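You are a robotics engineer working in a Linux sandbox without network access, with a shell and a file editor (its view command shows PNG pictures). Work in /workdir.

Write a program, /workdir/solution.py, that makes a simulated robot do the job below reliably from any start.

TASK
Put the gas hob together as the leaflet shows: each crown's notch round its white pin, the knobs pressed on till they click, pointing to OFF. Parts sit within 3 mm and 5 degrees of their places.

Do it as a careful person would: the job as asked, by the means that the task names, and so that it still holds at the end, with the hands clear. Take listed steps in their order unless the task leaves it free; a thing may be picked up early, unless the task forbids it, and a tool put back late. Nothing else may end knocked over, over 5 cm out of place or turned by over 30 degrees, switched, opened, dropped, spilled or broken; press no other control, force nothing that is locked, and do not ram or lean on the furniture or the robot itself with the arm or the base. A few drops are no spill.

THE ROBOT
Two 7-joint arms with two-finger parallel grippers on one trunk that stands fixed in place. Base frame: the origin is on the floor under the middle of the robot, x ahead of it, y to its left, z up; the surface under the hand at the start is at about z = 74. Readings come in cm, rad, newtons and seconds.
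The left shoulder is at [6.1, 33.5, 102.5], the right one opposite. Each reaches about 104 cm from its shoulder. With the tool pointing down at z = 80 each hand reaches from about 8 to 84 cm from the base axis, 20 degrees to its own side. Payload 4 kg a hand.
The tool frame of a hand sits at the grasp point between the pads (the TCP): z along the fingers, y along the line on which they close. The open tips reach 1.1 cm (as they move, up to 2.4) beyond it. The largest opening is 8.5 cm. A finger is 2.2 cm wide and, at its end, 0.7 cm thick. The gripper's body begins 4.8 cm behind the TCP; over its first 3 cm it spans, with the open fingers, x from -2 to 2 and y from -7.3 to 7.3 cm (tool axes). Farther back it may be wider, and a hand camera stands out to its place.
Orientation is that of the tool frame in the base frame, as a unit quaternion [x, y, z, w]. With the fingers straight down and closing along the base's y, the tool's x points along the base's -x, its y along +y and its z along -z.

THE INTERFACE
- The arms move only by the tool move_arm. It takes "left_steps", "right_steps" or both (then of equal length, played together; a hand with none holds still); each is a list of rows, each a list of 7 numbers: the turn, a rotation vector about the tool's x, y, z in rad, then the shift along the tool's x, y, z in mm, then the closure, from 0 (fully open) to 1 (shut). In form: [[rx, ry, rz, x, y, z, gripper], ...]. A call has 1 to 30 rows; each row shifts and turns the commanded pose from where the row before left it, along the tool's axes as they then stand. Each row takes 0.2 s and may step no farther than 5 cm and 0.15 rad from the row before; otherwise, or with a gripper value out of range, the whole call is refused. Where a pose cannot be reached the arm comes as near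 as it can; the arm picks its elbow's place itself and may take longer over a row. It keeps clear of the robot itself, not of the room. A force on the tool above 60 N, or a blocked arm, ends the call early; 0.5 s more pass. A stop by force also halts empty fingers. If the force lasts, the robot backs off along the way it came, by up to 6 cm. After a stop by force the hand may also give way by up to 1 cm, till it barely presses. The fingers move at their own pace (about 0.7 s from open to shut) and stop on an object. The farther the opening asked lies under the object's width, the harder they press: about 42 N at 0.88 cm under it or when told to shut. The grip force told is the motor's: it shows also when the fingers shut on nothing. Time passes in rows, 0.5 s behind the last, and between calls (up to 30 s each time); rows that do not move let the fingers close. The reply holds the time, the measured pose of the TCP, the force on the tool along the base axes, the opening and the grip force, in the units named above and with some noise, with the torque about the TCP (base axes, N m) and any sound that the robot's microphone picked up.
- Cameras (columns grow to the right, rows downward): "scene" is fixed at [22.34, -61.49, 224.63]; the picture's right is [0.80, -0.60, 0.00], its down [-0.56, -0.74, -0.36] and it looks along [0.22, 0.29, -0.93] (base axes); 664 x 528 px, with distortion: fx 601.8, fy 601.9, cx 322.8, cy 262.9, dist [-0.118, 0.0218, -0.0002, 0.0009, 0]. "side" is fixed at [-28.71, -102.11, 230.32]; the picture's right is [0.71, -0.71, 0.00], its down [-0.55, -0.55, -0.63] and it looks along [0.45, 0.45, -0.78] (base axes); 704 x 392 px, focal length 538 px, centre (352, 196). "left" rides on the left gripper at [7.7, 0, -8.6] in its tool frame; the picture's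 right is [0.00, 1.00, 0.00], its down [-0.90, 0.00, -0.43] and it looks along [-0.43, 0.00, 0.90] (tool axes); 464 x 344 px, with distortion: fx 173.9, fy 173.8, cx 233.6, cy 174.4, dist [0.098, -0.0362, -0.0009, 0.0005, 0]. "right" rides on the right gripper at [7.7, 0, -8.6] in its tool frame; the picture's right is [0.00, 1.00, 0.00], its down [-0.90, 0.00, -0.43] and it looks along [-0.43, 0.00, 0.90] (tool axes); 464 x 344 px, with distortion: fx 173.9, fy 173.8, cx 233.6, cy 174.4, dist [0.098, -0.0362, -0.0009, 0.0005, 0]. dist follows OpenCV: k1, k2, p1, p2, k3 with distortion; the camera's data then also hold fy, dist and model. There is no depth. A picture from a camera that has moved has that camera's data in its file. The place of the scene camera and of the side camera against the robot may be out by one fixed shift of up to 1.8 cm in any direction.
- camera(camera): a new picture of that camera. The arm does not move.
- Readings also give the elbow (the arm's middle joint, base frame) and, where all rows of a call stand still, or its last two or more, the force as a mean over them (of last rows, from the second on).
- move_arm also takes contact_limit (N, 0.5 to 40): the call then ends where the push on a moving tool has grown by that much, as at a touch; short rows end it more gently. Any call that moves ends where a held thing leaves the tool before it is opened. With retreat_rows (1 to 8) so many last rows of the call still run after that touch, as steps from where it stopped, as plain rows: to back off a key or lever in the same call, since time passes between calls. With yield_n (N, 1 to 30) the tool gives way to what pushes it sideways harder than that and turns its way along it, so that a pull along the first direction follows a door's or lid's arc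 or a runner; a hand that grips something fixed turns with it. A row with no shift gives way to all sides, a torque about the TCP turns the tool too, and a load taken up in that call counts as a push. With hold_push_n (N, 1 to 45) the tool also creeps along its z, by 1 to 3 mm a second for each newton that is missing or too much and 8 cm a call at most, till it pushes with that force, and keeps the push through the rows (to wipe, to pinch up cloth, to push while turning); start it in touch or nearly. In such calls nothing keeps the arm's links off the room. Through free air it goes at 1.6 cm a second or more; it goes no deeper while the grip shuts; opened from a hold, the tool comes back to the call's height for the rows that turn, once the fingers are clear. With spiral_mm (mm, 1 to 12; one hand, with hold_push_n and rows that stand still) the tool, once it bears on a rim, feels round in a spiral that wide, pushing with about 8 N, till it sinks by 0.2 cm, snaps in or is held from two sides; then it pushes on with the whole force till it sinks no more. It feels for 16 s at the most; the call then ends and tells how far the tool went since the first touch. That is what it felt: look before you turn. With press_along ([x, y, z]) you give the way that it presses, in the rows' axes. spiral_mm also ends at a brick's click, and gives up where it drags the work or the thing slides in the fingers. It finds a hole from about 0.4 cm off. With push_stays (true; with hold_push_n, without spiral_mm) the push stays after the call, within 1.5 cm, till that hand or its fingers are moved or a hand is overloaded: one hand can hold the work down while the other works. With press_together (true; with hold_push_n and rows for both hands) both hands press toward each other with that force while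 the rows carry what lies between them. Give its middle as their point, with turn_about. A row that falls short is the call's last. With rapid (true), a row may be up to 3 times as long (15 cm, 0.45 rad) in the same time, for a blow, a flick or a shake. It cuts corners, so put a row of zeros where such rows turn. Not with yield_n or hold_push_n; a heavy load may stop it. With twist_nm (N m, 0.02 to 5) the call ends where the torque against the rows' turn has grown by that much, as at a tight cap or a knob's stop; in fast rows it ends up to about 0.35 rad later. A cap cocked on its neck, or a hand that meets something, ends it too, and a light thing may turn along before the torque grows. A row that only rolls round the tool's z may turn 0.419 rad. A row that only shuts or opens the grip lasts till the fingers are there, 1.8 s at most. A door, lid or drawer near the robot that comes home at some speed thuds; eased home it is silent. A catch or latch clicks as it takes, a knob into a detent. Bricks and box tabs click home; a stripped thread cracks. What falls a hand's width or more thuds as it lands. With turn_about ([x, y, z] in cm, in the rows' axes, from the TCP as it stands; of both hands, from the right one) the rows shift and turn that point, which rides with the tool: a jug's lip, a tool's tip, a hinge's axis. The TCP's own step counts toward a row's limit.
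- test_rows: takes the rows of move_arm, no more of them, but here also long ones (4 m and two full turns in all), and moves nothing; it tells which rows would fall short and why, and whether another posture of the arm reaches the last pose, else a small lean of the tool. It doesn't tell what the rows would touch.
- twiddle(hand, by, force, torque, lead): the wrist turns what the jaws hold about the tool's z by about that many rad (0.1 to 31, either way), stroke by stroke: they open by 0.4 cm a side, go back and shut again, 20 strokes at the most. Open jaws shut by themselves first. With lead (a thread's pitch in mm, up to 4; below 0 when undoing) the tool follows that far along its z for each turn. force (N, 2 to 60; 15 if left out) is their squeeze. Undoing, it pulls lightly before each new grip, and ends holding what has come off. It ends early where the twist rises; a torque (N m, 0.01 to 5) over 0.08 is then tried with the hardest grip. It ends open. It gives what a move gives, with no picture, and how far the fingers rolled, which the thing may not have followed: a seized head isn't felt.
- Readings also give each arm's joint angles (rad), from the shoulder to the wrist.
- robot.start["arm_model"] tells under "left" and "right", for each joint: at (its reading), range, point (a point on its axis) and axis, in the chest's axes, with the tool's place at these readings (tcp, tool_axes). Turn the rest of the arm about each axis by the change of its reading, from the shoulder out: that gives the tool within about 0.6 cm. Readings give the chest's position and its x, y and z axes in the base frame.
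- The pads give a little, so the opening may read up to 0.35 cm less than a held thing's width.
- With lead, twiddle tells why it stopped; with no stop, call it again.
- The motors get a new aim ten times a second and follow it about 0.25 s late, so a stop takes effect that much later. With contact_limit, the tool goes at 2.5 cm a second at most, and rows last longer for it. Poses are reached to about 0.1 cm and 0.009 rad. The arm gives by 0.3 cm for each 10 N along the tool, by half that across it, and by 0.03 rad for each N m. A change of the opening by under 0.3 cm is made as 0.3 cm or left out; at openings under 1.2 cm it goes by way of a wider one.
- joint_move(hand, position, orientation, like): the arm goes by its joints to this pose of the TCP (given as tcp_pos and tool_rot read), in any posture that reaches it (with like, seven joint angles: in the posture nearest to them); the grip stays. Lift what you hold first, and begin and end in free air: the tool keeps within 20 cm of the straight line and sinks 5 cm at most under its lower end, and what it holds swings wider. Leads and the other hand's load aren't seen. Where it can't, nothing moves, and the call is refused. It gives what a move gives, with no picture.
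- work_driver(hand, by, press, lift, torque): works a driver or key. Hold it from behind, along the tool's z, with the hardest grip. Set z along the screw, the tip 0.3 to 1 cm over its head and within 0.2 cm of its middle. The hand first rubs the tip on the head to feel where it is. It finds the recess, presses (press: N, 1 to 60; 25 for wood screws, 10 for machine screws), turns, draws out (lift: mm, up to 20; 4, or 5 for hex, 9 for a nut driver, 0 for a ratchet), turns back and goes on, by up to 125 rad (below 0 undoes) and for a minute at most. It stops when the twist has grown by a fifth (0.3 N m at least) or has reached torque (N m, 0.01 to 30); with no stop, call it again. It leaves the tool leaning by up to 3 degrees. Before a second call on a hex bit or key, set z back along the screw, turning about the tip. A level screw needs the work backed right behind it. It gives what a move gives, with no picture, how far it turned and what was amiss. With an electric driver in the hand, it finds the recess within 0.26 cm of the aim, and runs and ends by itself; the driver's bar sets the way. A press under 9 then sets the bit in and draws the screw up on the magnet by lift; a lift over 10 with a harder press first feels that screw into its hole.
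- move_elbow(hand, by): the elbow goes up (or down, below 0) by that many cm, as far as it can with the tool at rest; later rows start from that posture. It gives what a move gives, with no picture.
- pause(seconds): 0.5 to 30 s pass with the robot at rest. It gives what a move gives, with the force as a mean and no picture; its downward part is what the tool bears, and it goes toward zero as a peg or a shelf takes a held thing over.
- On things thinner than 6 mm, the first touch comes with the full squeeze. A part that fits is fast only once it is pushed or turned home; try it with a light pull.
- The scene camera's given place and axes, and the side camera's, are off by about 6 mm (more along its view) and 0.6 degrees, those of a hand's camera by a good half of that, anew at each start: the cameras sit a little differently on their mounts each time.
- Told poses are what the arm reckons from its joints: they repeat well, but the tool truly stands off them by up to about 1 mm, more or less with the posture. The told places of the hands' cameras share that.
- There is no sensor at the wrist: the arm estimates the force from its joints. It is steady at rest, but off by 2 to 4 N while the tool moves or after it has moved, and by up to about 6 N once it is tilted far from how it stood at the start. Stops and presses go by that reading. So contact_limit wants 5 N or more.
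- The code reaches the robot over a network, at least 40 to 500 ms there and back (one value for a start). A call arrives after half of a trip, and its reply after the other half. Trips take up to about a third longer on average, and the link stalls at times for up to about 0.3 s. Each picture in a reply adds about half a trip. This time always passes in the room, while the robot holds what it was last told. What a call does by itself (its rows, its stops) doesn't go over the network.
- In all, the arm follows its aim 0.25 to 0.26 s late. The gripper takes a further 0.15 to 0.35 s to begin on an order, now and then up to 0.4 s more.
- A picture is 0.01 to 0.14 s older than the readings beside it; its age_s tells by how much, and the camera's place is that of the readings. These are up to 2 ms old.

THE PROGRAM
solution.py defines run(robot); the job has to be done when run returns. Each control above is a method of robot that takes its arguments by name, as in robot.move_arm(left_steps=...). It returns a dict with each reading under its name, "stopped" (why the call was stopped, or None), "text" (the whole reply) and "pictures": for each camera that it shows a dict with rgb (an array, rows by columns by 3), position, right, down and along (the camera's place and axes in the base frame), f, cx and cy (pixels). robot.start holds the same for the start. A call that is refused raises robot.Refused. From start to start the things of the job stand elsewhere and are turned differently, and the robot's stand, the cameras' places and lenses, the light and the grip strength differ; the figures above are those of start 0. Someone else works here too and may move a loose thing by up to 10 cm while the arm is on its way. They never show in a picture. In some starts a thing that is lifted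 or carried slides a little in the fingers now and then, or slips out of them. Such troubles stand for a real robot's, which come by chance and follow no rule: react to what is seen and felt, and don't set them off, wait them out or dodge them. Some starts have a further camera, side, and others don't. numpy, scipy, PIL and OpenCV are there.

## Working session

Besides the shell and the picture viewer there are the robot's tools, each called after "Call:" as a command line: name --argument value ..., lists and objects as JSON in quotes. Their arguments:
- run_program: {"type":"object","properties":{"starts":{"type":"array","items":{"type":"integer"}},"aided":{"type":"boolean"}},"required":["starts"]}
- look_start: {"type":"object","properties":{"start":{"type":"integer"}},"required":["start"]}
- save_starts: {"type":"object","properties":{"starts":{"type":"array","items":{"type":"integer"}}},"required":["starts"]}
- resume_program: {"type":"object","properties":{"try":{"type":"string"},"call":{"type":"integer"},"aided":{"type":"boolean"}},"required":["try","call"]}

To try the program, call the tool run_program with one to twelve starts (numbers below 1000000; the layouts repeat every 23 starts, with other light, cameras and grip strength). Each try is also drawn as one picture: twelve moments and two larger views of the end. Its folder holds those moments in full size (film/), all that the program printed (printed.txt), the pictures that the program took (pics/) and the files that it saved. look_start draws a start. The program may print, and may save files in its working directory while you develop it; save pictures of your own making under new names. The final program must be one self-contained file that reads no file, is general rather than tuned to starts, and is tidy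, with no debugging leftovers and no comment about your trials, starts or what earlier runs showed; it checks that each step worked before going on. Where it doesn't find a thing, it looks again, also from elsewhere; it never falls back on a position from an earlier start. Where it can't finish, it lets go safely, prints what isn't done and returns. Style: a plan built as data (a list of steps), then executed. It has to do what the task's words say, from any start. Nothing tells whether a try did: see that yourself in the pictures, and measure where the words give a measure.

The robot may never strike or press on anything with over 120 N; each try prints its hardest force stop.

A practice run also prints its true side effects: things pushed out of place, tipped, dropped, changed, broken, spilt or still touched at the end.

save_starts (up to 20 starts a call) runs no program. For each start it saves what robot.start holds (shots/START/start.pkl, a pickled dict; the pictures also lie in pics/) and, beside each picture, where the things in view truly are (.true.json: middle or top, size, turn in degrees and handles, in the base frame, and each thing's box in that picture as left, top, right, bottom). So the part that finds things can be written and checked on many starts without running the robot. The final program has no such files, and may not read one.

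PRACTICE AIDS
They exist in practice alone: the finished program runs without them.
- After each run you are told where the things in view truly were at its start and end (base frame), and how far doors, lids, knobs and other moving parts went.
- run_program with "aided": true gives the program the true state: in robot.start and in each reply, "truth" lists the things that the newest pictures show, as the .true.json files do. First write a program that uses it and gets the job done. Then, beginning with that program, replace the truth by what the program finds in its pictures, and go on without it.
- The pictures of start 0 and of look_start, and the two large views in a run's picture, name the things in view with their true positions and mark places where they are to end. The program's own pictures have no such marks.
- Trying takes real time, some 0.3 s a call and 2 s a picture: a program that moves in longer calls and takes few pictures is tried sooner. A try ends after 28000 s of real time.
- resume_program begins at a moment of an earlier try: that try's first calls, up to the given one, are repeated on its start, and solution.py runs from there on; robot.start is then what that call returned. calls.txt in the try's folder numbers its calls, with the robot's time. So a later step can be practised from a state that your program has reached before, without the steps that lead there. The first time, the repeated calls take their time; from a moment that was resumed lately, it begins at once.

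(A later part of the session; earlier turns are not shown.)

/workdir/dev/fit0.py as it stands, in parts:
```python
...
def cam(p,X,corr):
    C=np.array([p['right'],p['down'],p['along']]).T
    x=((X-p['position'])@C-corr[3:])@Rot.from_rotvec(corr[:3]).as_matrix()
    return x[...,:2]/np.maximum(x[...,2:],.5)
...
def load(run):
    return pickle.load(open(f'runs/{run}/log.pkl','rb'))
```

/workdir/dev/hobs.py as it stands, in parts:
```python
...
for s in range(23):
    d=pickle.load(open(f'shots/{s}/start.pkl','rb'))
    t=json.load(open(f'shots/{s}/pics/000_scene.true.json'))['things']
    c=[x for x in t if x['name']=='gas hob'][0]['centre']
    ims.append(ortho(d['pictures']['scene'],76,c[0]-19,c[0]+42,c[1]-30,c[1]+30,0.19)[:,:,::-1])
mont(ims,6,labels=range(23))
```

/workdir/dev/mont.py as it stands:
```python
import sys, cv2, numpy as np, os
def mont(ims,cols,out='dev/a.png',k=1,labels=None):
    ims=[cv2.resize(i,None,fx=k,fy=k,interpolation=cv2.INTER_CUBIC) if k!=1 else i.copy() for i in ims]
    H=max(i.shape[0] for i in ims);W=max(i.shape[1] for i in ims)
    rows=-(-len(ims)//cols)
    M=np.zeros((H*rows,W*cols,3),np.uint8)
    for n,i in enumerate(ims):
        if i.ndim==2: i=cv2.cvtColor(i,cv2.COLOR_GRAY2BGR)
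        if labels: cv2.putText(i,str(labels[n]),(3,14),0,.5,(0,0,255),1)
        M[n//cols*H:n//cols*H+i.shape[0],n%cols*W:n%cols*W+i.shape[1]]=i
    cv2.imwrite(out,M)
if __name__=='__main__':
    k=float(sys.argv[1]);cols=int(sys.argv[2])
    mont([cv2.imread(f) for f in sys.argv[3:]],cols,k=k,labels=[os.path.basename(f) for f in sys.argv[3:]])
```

View /workdir/dev/a.png

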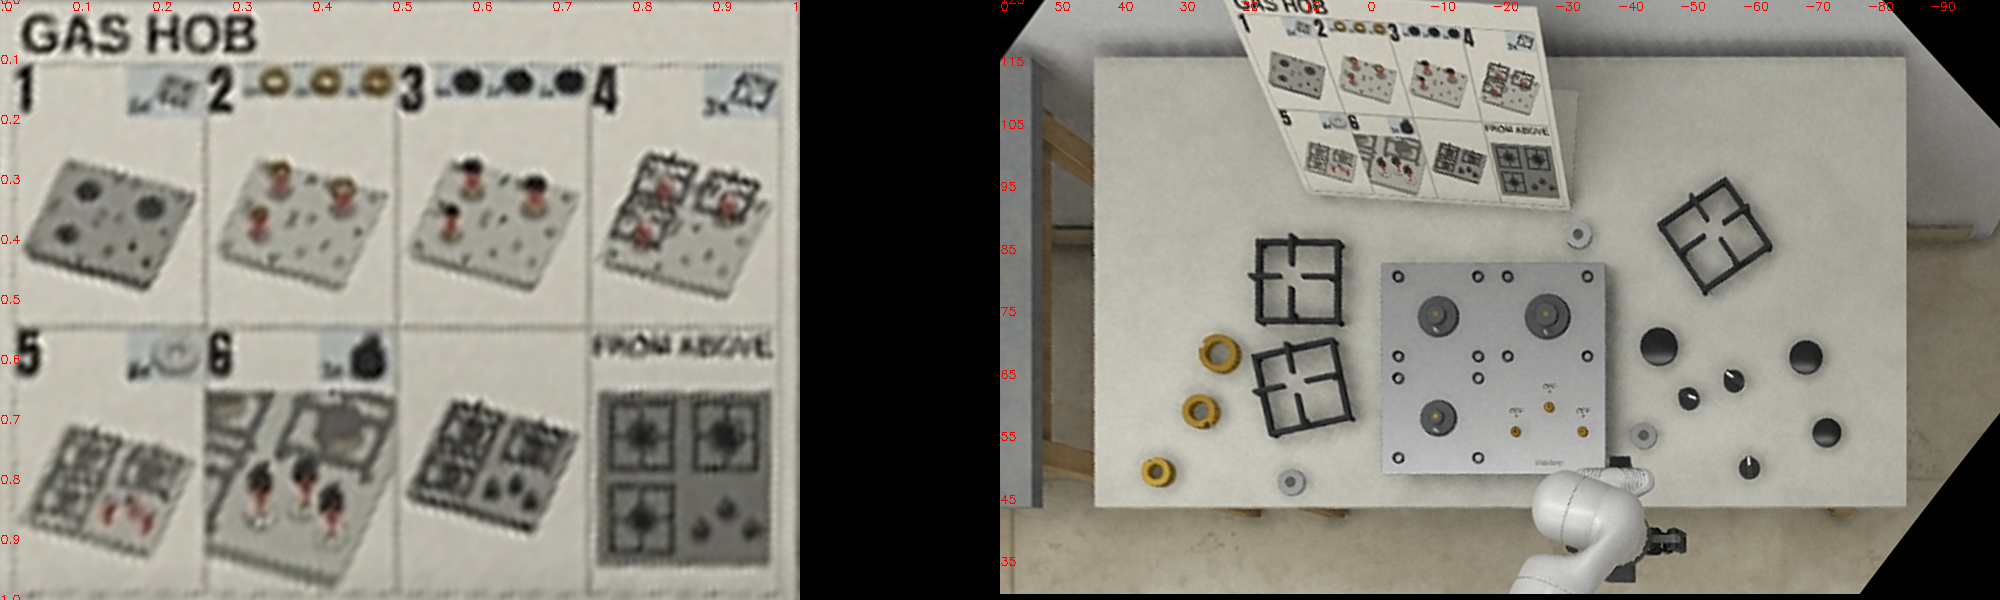

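```bash
mkdir -p /workdir/src; cd /workdir; cat > src/a_models.py <<'E'
"""Puts the gas hob together in the leaflet's order: crowns, caps, pan supports, bezels, knobs.

Everything is found by fitting the outlines of simple solid models to the pictures. Each part is
looked at from close by, gripped, measured in the fingers, lowered by touch and checked in its seat.
Lengths are in cm, angles in rad, poses are 4 x 4 matrices.
"""
from dataclasses import dataclass
from itertools import product

import cv2
import numpy as np
from scipy.ndimage import map_coordinates, maximum_filter, uniform_filter1d
from scipy.spatial.transform import Rotation

# ---------------------------------------------------------------------------------------- poses

FLIP = np.diag([1.0, -1.0, -1.0, 1.0])
inv = np.linalg.inv
norm = np.linalg.norm


def rigid(position, rotation=np.eye(3)):
    pose = np.eye(4)
    pose[:3, :3], pose[:3, 3] = rotation, position
    return pose


def level(x, y, z, yaw=0.0):
    c, s = np.cos(yaw), np.sin(yaw)
    return rigid((x, y, z), [[c, -s, 0], [s, c, 0], [0, 0, 1]])


def nudge(six):
    """The pose made of a shift and a rotation vector."""
    return rigid(six[:3], cv2.Rodrigues(np.array(six[3:], float))[0])


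def raised(pose, by):
    return level(0, 0, by) @ pose


def carry(pose, points):
    """Points given in a pose's (or in many poses') axes, in the outer axes."""
    return points @ np.swapaxes(pose[..., :3, :3], -1, -2) + pose[..., None, :3, 3]


def yaw_of(pose):
    return np.arctan2(pose[..., 1, 0], pose[..., 0, 0])


def tilt_of(pose):
    return np.arccos(np.clip(pose[2, 2], -1, 1))


def apart(a, b):
    return norm(a[:2, 3] - b[:2, 3])


def wrap(angle, period=2 * np.pi):
    return (angle + period / 2) % period - period / 2


def tool_pose(position, yaw, lean=0.0, roll=0.0):
    """Fingers down, the camera's side towards yaw, the tips leaning towards that side."""
    return rigid(position, Rotation.from_euler("ZYX", [yaw, -lean, roll]).as_matrix()) @ FLIP


# --------------------------------------------------------------------------------------- models
# A solid is a list of convex pieces, each an array of corners. A model is a list of layers, each
# a tone (how it stands out in a picture) and a solid.


def lathe(profile, sides=28):
    a = np.linspace(0, 2 * np.pi, sides, endpoint=False)
    return [np.concatenate([np.c_[r * np.cos(a), r * np.sin(a), np.full(sides, z)] for r, z in profile])]


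def ring(inner, outer, bottom, top, sides=24):
    a = np.linspace(0, 2 * np.pi, sides + 1)
    return [np.array([(r * np.cos(b), r * np.sin(b), z)
                      for b, r, z in product(a[i:i + 2], (inner, outer), (bottom, top))]) for i in range(sides)]


def box(xs, ys, zs):
    return [np.array(list(product(xs, ys, zs)), float)]


def placed(solid, *poses):
    return [carry(pose, piece) for pose in poses for piece in solid]


@dataclass(eq=False)
class Kind:
    name: str
    family: str
    radius: float
    height: float
    period: float  # the turn after which it is the same again, 0 if it is round
    model: list
    solid: list
    entry: float  # how far above its seat it begins to engage
    count: int = 1


def crown(size, radius):
    solid = ring(radius - 1.08, radius - 0.03, 0, 1.6)
    return Kind(f"{size} crown", "crown", radius, 1.6, 2 * np.pi, [("brass", solid)], solid, 1.4)


def cap(size, radius):
    solid = (lathe([(radius, 0.54), (radius, 1.22), (0.6 * radius, 1.35)])
             + lathe([(radius - 1.2, 0), (radius - 1.2, 0.54)]))
    return Kind(f"{size} cap", "cap", radius, 1.4, 0, [("dark", solid)], solid, 0.55)


def pan_support():
    quarter = (box((5.82, 6.58), (-6.58, 6.58), (1.35, 2.4))
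               + placed(lathe([(0.37, 0), (0.37, 1.35)], 8), level(FOOT, FOOT, 0))
               + box((5.5, 6.55), (-0.32, 0.32), (2.4, 4.6))
               + box((1.66, 6.2), (-0.32, 0.32), (3.58, 4.6)))
    solid = placed(quarter, *[level(0, 0, 0, k * np.pi / 2) for k in range(4)])
    return Kind("pan support", "support", 6.6, 4.6, np.pi / 2, [("dark", solid)], solid, 0.45, 3)


def bezel():
    face = ring(0.85, 2.03, 0.86, 0.87)
    return Kind("bezel", "bezel", 2.03, 0.9, 0, [("steel", face)], ring(0.85, 2.03, 0, 0.9, 12), 2.1, 3)


def knob():
    solid = lathe([(1.71, 0), (1.6, 1.54)]) + box((-1.5, 1.5), (-0.48, 0.48), (1.54, 2.87))
    mark = box((0.08, 1.36), (-0.18, 0.18), (2.87, 2.88))
    return Kind("knob", "knob", 1.7, 2.9, 2 * np.pi, [("dark", solid), ("light", mark)], solid, 1.25, 3)


# The hob's own axes: origin in the middle of its plate, x from the spindles towards OFF.
TABLE_HEIGHT = 74.0
PLATE_HEIGHT = 4.0
PLATE = (16.5, 17.5)
FOOT = 6.2
BURNERS = {"medium": (8.0, 8.5, 2.65), "large": (8.0, -8.5, 3.0), "small": (-7.8, 8.5, 2.3)}
SPINDLES = {"left": (-10.0, -3.6), "middle": (-6.2, -8.8), "right": (-10.0, -14.0)}
WORKTOP = ((-23.0, 48.0), (-66.0, 66.0))

CROWNS = {size: crown(size, burner[2]) for size, burner in BURNERS.items()}
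CAPS = {size: cap(size, burner[2]) for size, burner in BURNERS.items()}
SUPPORT, BEZEL, KNOB = pan_support(), bezel(), knob()
KINDS = [*CROWNS.values(), *CAPS.values(), SUPPORT, BEZEL, KNOB]


def hob_models():
    at_spindles = [level(x, y, 0) for x, y in SPINDLES.values()]
    sockets, bases, bosses = [], [], []
    for x, y, radius in BURNERS.values():
        corners = [level(x + dx, y + dy, 0) for dx, dy in product((-FOOT, FOOT), repeat=2)]
        sockets += placed(ring(0.56, 0.9, 0, 0.41, 12), *corners)
        bases += placed(lathe([(radius + 0.6, 0), (radius + 0.32, 0.6)]), level(x, y, 0))
        bosses += placed(lathe([(radius - 1.25, 1.45)]), level(x, y, 0))
        bosses += placed(lathe([(0.23, 2.0)], 8), level(x - radius + 0.2, y, 0))
    spindles = placed(lathe([(0.69, 0), (0.69, 0.7)], 16) + lathe([(0.26, 0.7), (0.26, 2.03)], 12), *at_spindles)
    dots = placed(placed(lathe([(0.21, 0)], 10), level(2.55, 0, 0)), *at_spindles)
    plate = box((-PLATE[0], PLATE[0]), (-PLATE[1], PLATE[1]), (-PLATE_HEIGHT, 0))
    return [("dark", sockets + bases), ("brass", spindles), ("red", dots)], plate + sockets + bases + bosses + spindles


HOB_MODEL, HOB_SOLID = hob_models()

# The leaflet's axes: origin in the middle of its lower edge, x away from the reader.
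LEAFLET_WIDTH, LEAFLET_RISE = 42.0, np.array([14.2, 0.0, 26.8])
LEAFLET_SOLID = [piece for k in range(14) for piece in box((k - 1.0, 19), (-22, 22), (0, 2.0 * (k + 1)))]
# Its drawings: left, right, top and bottom as shares of the sheet, and how dark they are.
LEAFLET_DRAWINGS = [(0.05, 0.22, 0.29, 0.46, 0.4), (0.30, 0.46, 0.29, 0.46, 0.2), (0.54, 0.70, 0.29, 0.46, 0.2),
                    (0.77, 0.95, 0.28, 0.47, 0.35), (0.05, 0.22, 0.73, 0.90, 0.3), (0.26, 0.48, 0.65, 0.94, 0.35),
                    (0.53, 0.70, 0.69, 0.86, 0.55), (0.75, 0.97, 0.65, 0.94, 0.55), (0.02, 0.32, 0.02, 0.09, 0.4)]

OPEN = 8.5
PAD = 1.1  # half a pad's width


def tip_reach(opening):
    """How far the finger tips stand beyond the TCP."""
    return np.sqrt(5.75 ** 2 - (opening / 2 - 0.55) ** 2) - 3.35


def finger_solid(opening):
    """Pads, fingers and their links in tool axes; the two pads come first."""
    h, t = opening / 2, tip_reach(opening)
    slabs = [(PAD, [(h, t), (h + 0.7, t), (h + 0.7, t - 3.8), (h, t - 3.8)]),
             (0.7, [(h + 0.7, t - 0.3), (h + 1.4, t - 1.8), (h + 1.4, t - 3.8), (h + 0.7, t - 3.8)]),
             (1.35, [(h, t - 3.8), (h + 1.5, t - 3.8), (h + 3.1, t - 5.3), (h + 3.1, t - 6.3), (h, t - 5.7)]),
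             (2.0, [(h, t - 4.6), (h + 1.3, t - 4.6), (h + 1.4, t - 5.4), (2.0, -8.8), (0.6, -8.4)]),
             (1.4, [(h + 2, t - 5.1), (h + 3.2, t - 5.1), (7.3, -9.5), (5.0, -10.0)])]
    return [np.array([(x, side * y, z) for x in (-half, half) for y, z in corners])
            for half, corners in slabs for side in (-1, 1)]


PALM_SOLID = (lathe([(4.2, -6.8), (4.2, -14)], 12) + lathe([(5.0, -14), (5.0, -24)], 12)
              + box((4, 10.8), (-2.8, 2.8), (-7.2, -13)) + box((4, 11.5), (-5, 5), (-16, -22)))
E
cat > src/b_vision.py <<'E'


# --------------------------------------------------------------------------------------- vision


class View:
    """A picture, with its camera's pose put right by the error known for that camera."""

    def __init__(self, picture, error=np.zeros(6)):
        self.told = rigid(picture["position"], np.array([picture[k] for k in ("right", "down", "along")]).T)
        self.pose = self.told @ nudge(error)
        self.focal = np.array([picture["f"], picture.get("fy", picture["f"])])
        self.middle = np.array([picture["cx"], picture["cy"]])
        self.dist = picture.get("dist", np.zeros(5))
        rgb = picture["rgb"].astype(np.float32)
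        self.hidden = np.zeros(rgb.shape[:2], np.uint8)
        self.size = np.array(rgb.shape[1::-1])
        self.widest = 1.1 * norm(self.size / 2 / self.focal)
        grey = rgb.mean(2)
        rgb *= 150 / np.median(rgb[grey > np.median(grey)], axis=0)
        grey = rgb.mean(2)
        self.rgb = rgb
        # Each tone rises from the inside of a layer to its outside; steel may go either way.
        self.tones = {"dark": grey, "light": -grey, "steel": grey,
                      "brass": rgb[..., 2] - rgb[..., 0], "red": rgb[..., 1] - rgb[..., 0]}

    def pixels(self, flat):
        k1, k2, p1, p2, k3 = self.dist
        a, b = flat[..., 0], flat[..., 1]
        r = np.minimum(a * a + b * b, self.widest ** 2)
        gain = 1 + r * (k1 + r * (k2 + r * k3))
        bent = [a * gain + 2 * p1 * a * b + p2 * (r + 2 * a * a), b * gain + p1 * (r + 2 * b * b) + 2 * p2 * a * b]
        return np.stack(bent, -1) * self.focal + self.middle

    def project(self, points):
        return self.pixels(flatten(carry(inv(self.pose), points)))

    def shows(self, pixels, border=3):
        inside = np.all((pixels >= border) & (pixels < self.size - 1 - border), axis=-1)
        index = np.where(inside[..., None], pixels + 0.5, 0).astype(int)
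        return inside & (self.hidden[index[..., 1], index[..., 0]] == 0)

    def hide(self, solid, margin=3):
        """Marks what a solid covers in the picture."""
        for piece in solid:
            if carry(inv(self.pose), piece)[:, 2].min() > 0.5:
                hull = cv2.convexHull(np.clip(self.project(piece), -2000, 2000).round().astype(np.int32))
                cv2.fillConvexPoly(self.hidden, hull, 1)
                cv2.polylines(self.hidden, [hull], True, 1, 2 * margin)

    def sample(self, image, points):
        """The image's values at a 2-D array of points in the room, and where these are in sight."""
        pixels = self.project(points).astype(np.float32)
        return cv2.remap(image, pixels, None, cv2.INTER_LINEAR, borderMode=cv2.BORDER_REPLICATE), self.shows(pixels, 1)


def flatten(points):
    return points[..., :2] / np.maximum(points[..., 2:], 0.5)


def outline(view, solid, to_camera):
    """Points along the visible outline of a solid: in its own axes, in pixels, and their outward normals."""
    fine, focal = 3, view.focal[0]
    pieces = [(piece, flatten(carry(to_camera, piece))) for piece in solid]
    pieces = [(piece, flat) for piece, flat in pieces if np.abs(flat).max() < 1.3 * view.widest]
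    if not pieces:
        return np.zeros((0, 3)), np.zeros((0, 2)), np.zeros((0, 2))
    corners = np.concatenate([piece for piece, _ in pieces])
    flat = (np.concatenate([flat for _, flat in pieces]) * focal).astype(np.float32)
    origin = flat.min(0) - 5
    cover = np.zeros(((flat.max(0) + 6 - origin) * fine).astype(int)[::-1], np.uint8)
    starts, ends, first = [], [], 0
    for piece, _ in pieces:
        hull = first + cv2.convexHull(flat[first:first + len(piece)], returnPoints=False)[:, 0]
        cv2.fillConvexPoly(cover, ((flat[hull] - origin) * fine * 8).round().astype(np.int32), 1, shift=3)
        starts += [*hull]
        ends += [*hull[1:], hull[0]]
        first += len(piece)
    starts, ends = np.array(starts), np.array(ends)
    lengths = norm(flat[ends] - flat[starts], axis=1)
    counts = np.where(lengths > 0.3, np.maximum(1, (lengths / 1.5).round()), 0).astype(int)
    edge = np.repeat(np.arange(len(counts)), counts)
    share = (np.arange(len(edge)) - (np.cumsum(counts) - counts)[edge] + 0.5) / counts[edge]
    starts, ends = starts[edge], ends[edge]
    points = corners[starts] + (corners[ends] - corners[starts]) * share[:, None]
    at = flatten(carry(to_camera, points)) * focal
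    along = (flat[ends] - flat[starts]) / lengths[edge, None]

    def covered(out):
        index = ((at + out * along[:, ::-1] * (1, -1) - origin) * fine).round().astype(int)
        return cover[index[:, 1], index[:, 0]] > 0

    pixels = view.pixels(at / focal)
    along_bent = view.pixels((at + along) / focal) - pixels
    normals = along_bent[:, ::-1] * (1, -1) / norm(along_bent, axis=1, keepdims=True)
    keep = covered(-0.7) & ~covered(0.7) & ~covered(1.5) & ~covered(2.3) & view.shows(pixels)
    return points[keep], pixels[keep], normals[keep]


def seek_edges(view, tone, pixels, normals, reach):
    """The place of the best edge along each normal, and whether there is one."""
    steps = np.arange(-reach - 1, reach + 1.01, 0.25)
    track = pixels[:, None] + normals[:, None] * steps[:, None]
    values = map_coordinates(view.tones[tone], [track[..., 1], track[..., 0]], order=1, mode="nearest")
    rise, steps = values[:, 6:] - values[:, :-6], steps[3:-3]
    rise = np.abs(rise) if tone == "steel" else rise
    best = np.argmax(rise * (1 - 0.3 * (steps / reach) ** 2), axis=1)
    peak = rise[np.arange(len(best)), best]
    weights = np.maximum(rise - 0.6 * peak[:, None], 0) * (np.abs(steps - steps[best, None]) < 1.6)
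    offsets = (weights * steps).sum(1) / (weights.sum(1) + 1e-9)
    found = (peak > (5 if tone == "steel" else 9)) & (best > 0) & (best < len(steps) - 1)
    return pixels + normals * offsets[:, None], found


def fit(sights, spreads, reaches):
    """Finds the parameters that lay models' outlines on the pictures' edges.

    A sight is a view, a model and a function from the parameters to the model's pose in the camera's
    axes. Gives the parameters, the share of the outline that lies on edges, and the outline's length.
    """
    spreads = np.array(spreads, float)
    params, share, length = np.zeros(len(spreads)), 0.0, 0
    for reach in reaches:
        matches, length = [], 0
        for view, model, to_camera in sights:
            for tone, solid in model:
                points, pixels, normals = outline(view, solid, to_camera(params))
                edges, found = seek_edges(view, tone, pixels, normals, reach)
                matches.append((view, to_camera, points[found], edges[found], normals[found]))
                length += len(points)
        if length < 8:
            return params, 0.0, length

        def misses(p):
            return np.concatenate([((view.pixels(flatten(carry(to_camera(p), points))) - edges) * normals).sum(1)
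                                   for view, to_camera, points, edges, normals in matches])

        miss = misses(params)
        slopes = np.array([(misses(params + 1e-3 * unit) - miss) * 1e3 for unit in np.eye(len(params))]).T
        step = np.zeros(len(params))
        for _ in range(5):
            weights = 1 / (1 + ((miss + slopes @ step) / max(0.4, reach / 4)) ** 2)
            step = -np.linalg.solve(slopes.T * weights @ slopes + np.diag(spreads ** -2),
                                    slopes.T * weights @ miss + params / spreads ** 2)
        params = params + step
        share = np.sum(np.abs(miss + slopes @ step) < 0.8) / length
    return params, share, length


FLAT = (2, 2, 1e-4, 1e-5, 1e-5, 0.5)  # the spreads of a thing that lies flat at a known height


def fit_pose(view, model, pose, spreads=FLAT, reaches=(4, 3, 2, 2)):
    """Refines a pose by shifts and turns in its own axes; gives it with the share and length of its outline."""
    to_camera = inv(view.pose) @ pose
    params, share, length = fit([(view, model, lambda p: to_camera @ nudge(p))], spreads, reaches)
    return pose @ nudge(params), share, length


class TopView:
    """A picture laid onto a level square of the room, as seen from straight above."""

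    def __init__(self, view, centre, half, cell=0.25):
        self.view, self.cell = view, cell
        axis = np.arange(-half, half, cell)
        self.xy = np.stack(np.meshgrid(centre[0] + axis, centre[1] + axis, indexing="ij"), -1)

    def layer(self, image, z):
        return self.view.sample(image, np.dstack([self.xy, np.full(self.xy.shape[:2], z)]))

    def darkness(self, z, span):
        """From 0 to 1, how much darker each place is than its surroundings within span."""
        grey, seen = self.layer(self.view.tones["dark"], z)
        around = cv2.morphologyEx(cv2.blur(grey, (3, 3)), cv2.MORPH_CLOSE, np.ones((int(span / self.cell) | 1,) * 2))
        return np.clip((1 - grey / (around + 1) - 0.1) / 0.4, 0, 1) * seen

    def stencil(self, half):
        n = int(half / self.cell)
        return np.mgrid[-n:n + 1, -n:n + 1].astype(np.float32) * self.cell

    def peaks(self, score, least, spacing):
        tops = np.argwhere((score == maximum_filter(score, int(2 * spacing / self.cell) | 1)) & (score > least))
        return sorted(map(tuple, tops), key=lambda at: -score[at])

    def match(self, image, pattern, half, yaws):
        """For each place the best score of a pattern (inside and outside masks of x and y), and its yaw."""
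        x, y = self.stencil(half)
        scores = []
        for yaw in yaws:
            inside, outside = pattern(x * np.cos(yaw) + y * np.sin(yaw), y * np.cos(yaw) - x * np.sin(yaw))
            kernel = inside / inside.sum() - outside / outside.sum()
            scores.append(cv2.filter2D(image, -1, kernel.astype(np.float32), borderType=cv2.BORDER_CONSTANT))
        return np.max(scores, 0), np.array(yaws)[np.argmax(scores, 0)]


def hob_pattern(x, y):
    to_socket = np.min([np.hypot(np.abs(x - bx) - FOOT, np.abs(y - by) - FOOT) for bx, by, _ in BURNERS.values()], 0)
    to_base = np.min([np.hypot(x - bx, y - by) - radius for bx, by, radius in BURNERS.values()], 0)
    return ((to_socket < 1.0) | (np.abs(to_base + 0.2) < 0.6),
            (np.abs(to_socket - 1.8) < 0.4) | (np.abs(to_base - 1.7) < 0.6))


def support_pattern(x, y):
    to_frame = np.abs(np.maximum(np.abs(x), np.abs(y)) - FOOT)
    return to_frame < 0.45, np.abs(to_frame - 1.5) < 0.4


def find_hob(view, centre, half, yaws):
    """The hob's pose as this view has it, or None."""
    z = TABLE_HEIGHT + PLATE_HEIGHT
    top = TopView(view, centre, half, 0.3)
    score, yaw = top.match(top.darkness(z, 9), hob_pattern, 22, yaws)
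    for at in top.peaks(score, 0.1, 5)[:3]:
        pose, share, length = fit_pose(view, HOB_MODEL, level(*top.xy[at], z, yaw[at]),
                                       (2, 2, 2, 0.01, 0.01, 0.2), (5, 4, 3, 2, 2))
        if share > 0.5 and length > 200:
            return pose
    return None


def find_leaflet(view, hob):
    """The pose behind the hob at which the leaflet's drawings match the picture best, and how well."""
    u, v = np.meshgrid(np.linspace(0.02, 0.98, 25), np.linspace(0.02, 0.98, 17))
    ink = sum(dark * ((u > left) & (u < right) & (v > top) & (v < bottom))
              for left, right, top, bottom, dark in LEAFLET_DRAWINGS).ravel()
    ink = (ink - ink.mean()) / ink.std()
    sheet = np.outer(1 - v, LEAFLET_RISE) + np.outer(0.5 - u, (0, LEAFLET_WIDTH, 0))
    grey = cv2.GaussianBlur(view.tones["light"], (0, 0), 2.5)
    best = np.array([28.0, 0.0, 0.0])
    for steps, counts in (((1.5, 1.5, 0.07), (7, 14, 6)), ((0.5, 0.5, 0.02), (3, 3, 3))):
        tries = best + np.array(list(product(*[range(-n, n + 1) for n in counts]))) * steps
        values, _ = view.sample(grey, carry(np.array([hob @ level(x, y, -PLATE_HEIGHT, a) for x, y, a in tries]), sheet))
        match = values @ ink / (values.std(1) + 3) / len(ink)
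        best = tries[np.argmax(match)]
    return hob @ level(best[0], best[1], -PLATE_HEIGHT, best[2]), match.max()


def polar(radii, z, count=180):
    a = np.linspace(0, 2 * np.pi, count, endpoint=False)
    return np.stack([np.c_[r * np.cos(a), r * np.sin(a), np.full(count, z)] for r in radii])


def turned_to_peak(pose, signal, width):
    """The pose turned about its z so that its x points at the middle of a signal's hump."""
    step = 2 * np.pi / len(signal)
    half = int(width / 2 / step)
    near = np.argmax(uniform_filter1d(signal, 2 * half + 1, mode="wrap")) + np.arange(-2 * half, 2 * half + 1)
    hump = signal[near % len(signal)]
    weights = np.clip(hump / (hump.max() + 1e-9) - 0.3, 1e-9, 0.3)
    return pose @ level(0, 0, 0, step * (weights @ near) / weights.sum())


def turned_to_notch(view, kind, pose):
    """The notch is where the rim of a crown's top differs from the face farther in."""
    colours, seen = view.sample(view.rgb, carry(pose, polar(kind.radius - np.array([0.2, 0.33, 0.7, 0.8]), kind.height)))
    rim, face = colours[:2].mean(0), colours[2:].mean(0)
    signal = norm(rim - face, axis=1) / (norm(face, axis=1) + 20) * seen.all(0)
    return turned_to_peak(pose, signal, 0.9 / kind.radius)


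def turned_to_mark(view, pose):
    grey, seen = view.sample(view.tones["dark"], carry(pose, polar((0.5, 0.7, 0.9), KNOB.height)))
    return turned_to_peak(pose, ((grey - grey.min()) * seen).mean(0), 0.6)


@dataclass(eq=False)
class Part:
    kind: Kind
    pose: np.ndarray
    share: float = 1.0

    def solid(self):
        return placed(self.kind.solid, self.pose)


KNOB_BULK = [("dark", lathe([(1.71, 0), (1.6, 1.54), (1.1, 2.87)]))]


def measure(view, kind, pose, spreads=FLAT, slack=0.6):
    """A part of this kind fitted near a pose, with its notch or mark looked for anew."""
    reach = max(3.0, round(slack * view.focal[0] / norm(pose[:3, 3] - view.pose[:3, 3])))
    model = KNOB_BULK if kind is KNOB else kind.model
    pose, share, length = fit_pose(view, model, pose, spreads, (reach, 0.5 * reach + 1, 2, 2))
    if kind is KNOB:
        pose, share, length = fit_pose(view, kind.model, turned_to_mark(view, pose), spreads, (3, 2, 2))
    elif kind.family == "crown":
        pose = turned_to_notch(view, kind, pose)
    whole = 4 * kind.radius * view.focal[0] / norm(pose[:3, 3] - view.pose[:3, 3])
    return Part(kind, pose, share * min(1.0, length / (0.7 * whole)))


def candidates(top, floor):
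    """Places where a part may lie on a floor of this height: the kinds it may be, x, y and yaw."""
    view = top.view
    score, yaw = top.match(top.darkness(floor + 1.9, 5), support_pattern, 11, np.arange(0, np.pi / 2, np.pi / 40))
    for at in top.peaks(score, 0.3, 5):
        yield [SUPPORT], *top.xy[at], yaw[at]

    dark = (top.darkness(floor + 1.2, 10) > 0.55).astype(np.uint8)
    dark = cv2.morphologyEx(dark, cv2.MORPH_CLOSE, np.ones((int(0.9 / top.cell) | 1,) * 2))
    depth = cv2.GaussianBlur(cv2.distanceTransform(dark, cv2.DIST_L2, 5), (0, 0), 0.4 / top.cell) * top.cell
    for at in top.peaks(depth, 1.0, 2):
        if depth[at] < 3.4:
            yield [KNOB, *CAPS.values()], *top.xy[at], 0.0

    x, y = top.stencil(2.8)
    radius = np.hypot(x, y)
    colours, seen = top.layer(view.rgb, floor + 1.2)
    brass = ((colours[..., 0] - colours[..., 2]) / (colours[..., 0] + 30) > 0.3) & seen
    band = ((radius > 1.3) & (radius < 2.7)).astype(np.float32)
    for at in top.peaks(cv2.filter2D(brass.astype(np.float32), -1, band / band.sum()), 0.45, 2.5):
        yield list(CROWNS.values()), *top.xy[at], 0.0

    grey, seen = top.layer(view.tones["dark"], floor + BEZEL.height)
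    slope = cv2.Sobel(grey, -1, 0, 1) + 1j * cv2.Sobel(grey, -1, 1, 0)
    doubled = slope ** 2 / (np.abs(slope) ** 2 + 20 ** 2) * seen  # an edge's way, whichever side is brighter
    spokes = (x + 1j * y) ** 2 / (radius ** 2 + 1e-6)
    rims = []
    for rim in (0.85, BEZEL.radius):
        band = np.abs(radius - rim) < 0.2
        rims.append(sum(cv2.filter2D(part(doubled).astype(np.float32), -1, part(spokes) * band / np.float32(band.sum()))
                        for part in (np.real, np.imag)))
    bright = cv2.blur(grey, (int(2.5 / top.cell),) * 2) > 0.55 * cv2.blur(grey, (int(7 / top.cell),) * 2)
    score = np.sqrt(np.clip(rims[0], 0, 1) * np.clip(rims[1], 0, 1)) * bright
    for at in top.peaks(score * (cv2.blur(brass.astype(np.float32), (int(4 / top.cell),) * 2) < 0.2), 0.25, 2)[:12]:
        yield [BEZEL], *top.xy[at], 0.0


def find_parts(view, centre, half, floor, allowed):
    """The parts that lie flat on a floor in a square about the centre, at places where allowed(x, y) holds."""
    found = []
    for kinds, x, y, yaw in candidates(TopView(view, centre, half), floor):
        if allowed(x, y):
            found.append(max((measure(view, kind, level(x, y, floor, yaw)) for kind in kinds), key=lambda p: p.share))
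    parts = []
    for part in sorted(found, key=lambda p: -p.share):
        if part.share > 0.55 and all(apart(part.pose, other.pose) > 3.2 for other in parts):
            parts.append(part)
    return parts
E
cat src/a_models.py src/b_vision.py > dev/sol.py
cat > dev/t_scene.py <<'E'
from sol import *
import pickle,json,time,sys
from mont import mont
NM={'knob bezel':'bezel','hob knob':'knob'}
def tname(n): return NM.get(n,n.replace(' burner',''))
ims=[]
for s in map(int,sys.argv[2:]) if len(sys.argv)>2 else range(23):
    d=pickle.load(open(f'shots/{s}/start.pkl','rb'));t=json.load(open(f'shots/{s}/pics/000_scene.true.json'))['things']
    H=level(*[x for x in t if x['name']=='gas hob'][0]['centre'][:2],78)
    t0=time.time();v=View(d['pictures'][sys.argv[1]])
    h=find_hob(v,(65,-5),50,np.arange(-np.pi,np.pi,np.pi/36))
    if h is None: print(s,'no hob');continue
    t1=time.time()
    v.pose=H@inv(h)@v.pose
    lf,m=find_leaflet(v,H);t2=time.time()
    v.hide(placed(LEAFLET_SOLID,lf))
    def ok(x,y):
        x,y=x-H[0,3],y-H[1,3]
        return WORKTOP[0][0]<x<WORKTOP[0][1] and abs(y)<66 and not(abs(x)<17 and abs(y)<18)
    P=find_parts(v,H[:2,3],68,74,ok);t3=time.time()
    miss=[];errs=[];used=set();sh=[]
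    for x in t:
        if x['name']=='gas hob':continue
        c=[p for p in P if norm(p.pose[:2,3]-x['centre'][:2])<2]
        if not c: miss.append((tname(x['name']),x['centre'][:2]));continue
        used.add(c[0]);errs.append(norm(c[0].pose[:2,3]-x['centre'][:2]));sh.append(c[0].share)
        if c[0].kind.name!=tname(x['name']): miss.append(('WRONG',x['name'],c[0].kind.name))
    print(s,'leaf',(lf[:2,3]-H[:2,3]).round(1),round(float(yaw_of(lf)),2),round(m,2),'err',round(max(errs),2),'minshare',round(min(sh),2),'miss',miss,'false',[(p.kind.name,p.pose[:2,3].round().tolist(),round(float(p.share),2)) for p in P if p not in used],np.round([t1-t0,t2-t1,t3-t2],1))
E
python3 dev/t_scene.py scene
```

```text
0 leaf [28.   9.5] -0.07 0.7 err 0.15 minshare 0.77 miss [('small crown', [49.3, 34.1])] false [('small cap', [59.0, 37.0], 0.57)] [0.6 0.4 0.9]
1 leaf [ 27.5 -10.5] 0.03 0.7 err 0.3 minshare 0.67 miss [] false [('bezel', [50.0, 34.0], 0.56), ('knob', [56.0, 42.0], 0.55)] [0.5 0.4 0.8]
2 leaf [27.  6.] 0.05 0.71 err 0.43 minshare 0.73 miss [('large crown', [45.9, 36.4])] false [('bezel', [43.0, 30.0], 0.77), ('small cap', [49.0, 40.0], 0.57), ('bezel', [47.0, -18.0], 0.56)] [0.5 0.3 1. ]
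3 leaf [22.5  3. ] 0.14 0.69 err 0.17 minshare 0.91 miss [] false [('medium cap', [45.0, 26.0], 0.66)] [0.5 0.4 1.1]
4 leaf [29. -5.] 0.02 0.71 err 0.18 minshare 0.77 miss [] false [('bezel', [56.0, 16.0], 0.56)] [0.5 0.4 1.1]
5 leaf [25.5 -3. ] 0.0 0.69 err 0.32 minshare 0.81 miss [('WRONG', 'small burner crown', 'small cap')] false [] [0.5 0.4 1. ]
6 leaf [27.  10.5] 0.05 0.71 err 0.26 minshare 0.67 miss [('medium cap', [59.3, -31.7])] false [('bezel', [84.0, 30.0], 0.62), ('bezel', [44.0, 22.0], 0.6)] [0.5 0.3 0.9]
7 leaf [29.5 -4. ] 0.02 0.7 err 0.39 minshare 0.75 miss [('bezel', [52.8, 45.4])] false [('bezel', [87.0, 25.0], 0.6)] [0.5 0.3 1.1]
8 leaf [27.   2.5] -0.11 0.69 err 0.58 minshare 0.58 miss [('knob', [61.5, -29.1])] false [('small cap', [44.0, -19.0], 0.57)] [0.5 0.4 0.9]
9 leaf [27.5 -6.5] -0.01 0.7 err 0.31 minshare 0.67 miss [] false [('bezel', [46.0, -16.0], 0.65), ('bezel', [48.0, 39.0], 0.65)] [0.5 0.4 0.9]
10 leaf [27.5  2. ] -0.09 0.7 err 0.21 minshare 0.75 miss [] false [('bezel', [52.0, 48.0], 0.56)] [0.5 0.3 1. ]
11 no hob
12 leaf [26. -8.] 0.21 0.7 err 0.41 minshare 0.94 miss [] false [] [0.5 0.4 0.8]
13 leaf [28.5  2.5] 0.02 0.7 err 0.34 minshare 0.87 miss [] false [] [0.5 0.3 1. ]
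14 leaf [24.  1.] -0.02 0.7 err 0.25 minshare 0.71 miss [] false [('bezel', [49.0, 28.0], 0.57)] [0.5 0.4 1.1]
15 leaf [25.5 -4.5] 0.03 0.69 err 0.26 minshare 0.88 miss [] false [('medium cap', [46.0, -17.0], 0.61)] [0.5 0.4 1.1]
16 leaf [29.5  7. ] -0.02 0.7 err 0.22 minshare 0.81 miss [('WRONG', 'small burner crown', 'small cap')] false [('bezel', [44.0, 27.0], 0.71), ('bezel', [52.0, 22.0], 0.69), ('bezel', [62.0, 21.0], 0.58), ('large cap', [45.0, 34.0], 0.58), ('small cap', [51.0, 37.0], 0.57)] [0.5 0.5 1.1]
17 leaf [23.5 -1.5] -0.02 0.7 err 0.23 minshare 0.68 miss [('bezel', [63.7, 49.7])] false [('medium cap', [46.0, 55.0], 0.67)] [0.5 0.5 1.1]
18 leaf [29. -4.] 0.02 0.7 err 0.39 minshare 0.81 miss [] false [('bezel', [46.0, -11.0], 0.65), ('bezel', [81.0, -28.0], 0.58), ('knob', [57.0, 56.0], 0.56)] [0.5 0.4 0.9]
19 leaf [27.5 -8. ] 0.12 0.7 err 0.38 minshare 0.87 miss [('WRONG', 'small burner crown', 'small cap'), ('pan support', [53.5, 26.3])] false [('large cap', [82.0, 38.0], 0.63)] [0.5 0.4 1. ]
20 leaf [28.  1.] -0.07 0.69 err 0.25 minshare 0.91 miss [] false [] [0.5 0.3 1. ]
21 leaf [26.5 -2. ] -0.19 0.7 err 0.17 minshare 0.88 miss [] false [] [0.5 0.4 1. ]
22 leaf [27.   4.5] 0.07 0.7 err 0.32 minshare 0.73 miss [('knob', [55.4, -28.9])] false [] [0.6 0.4 1. ]
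```

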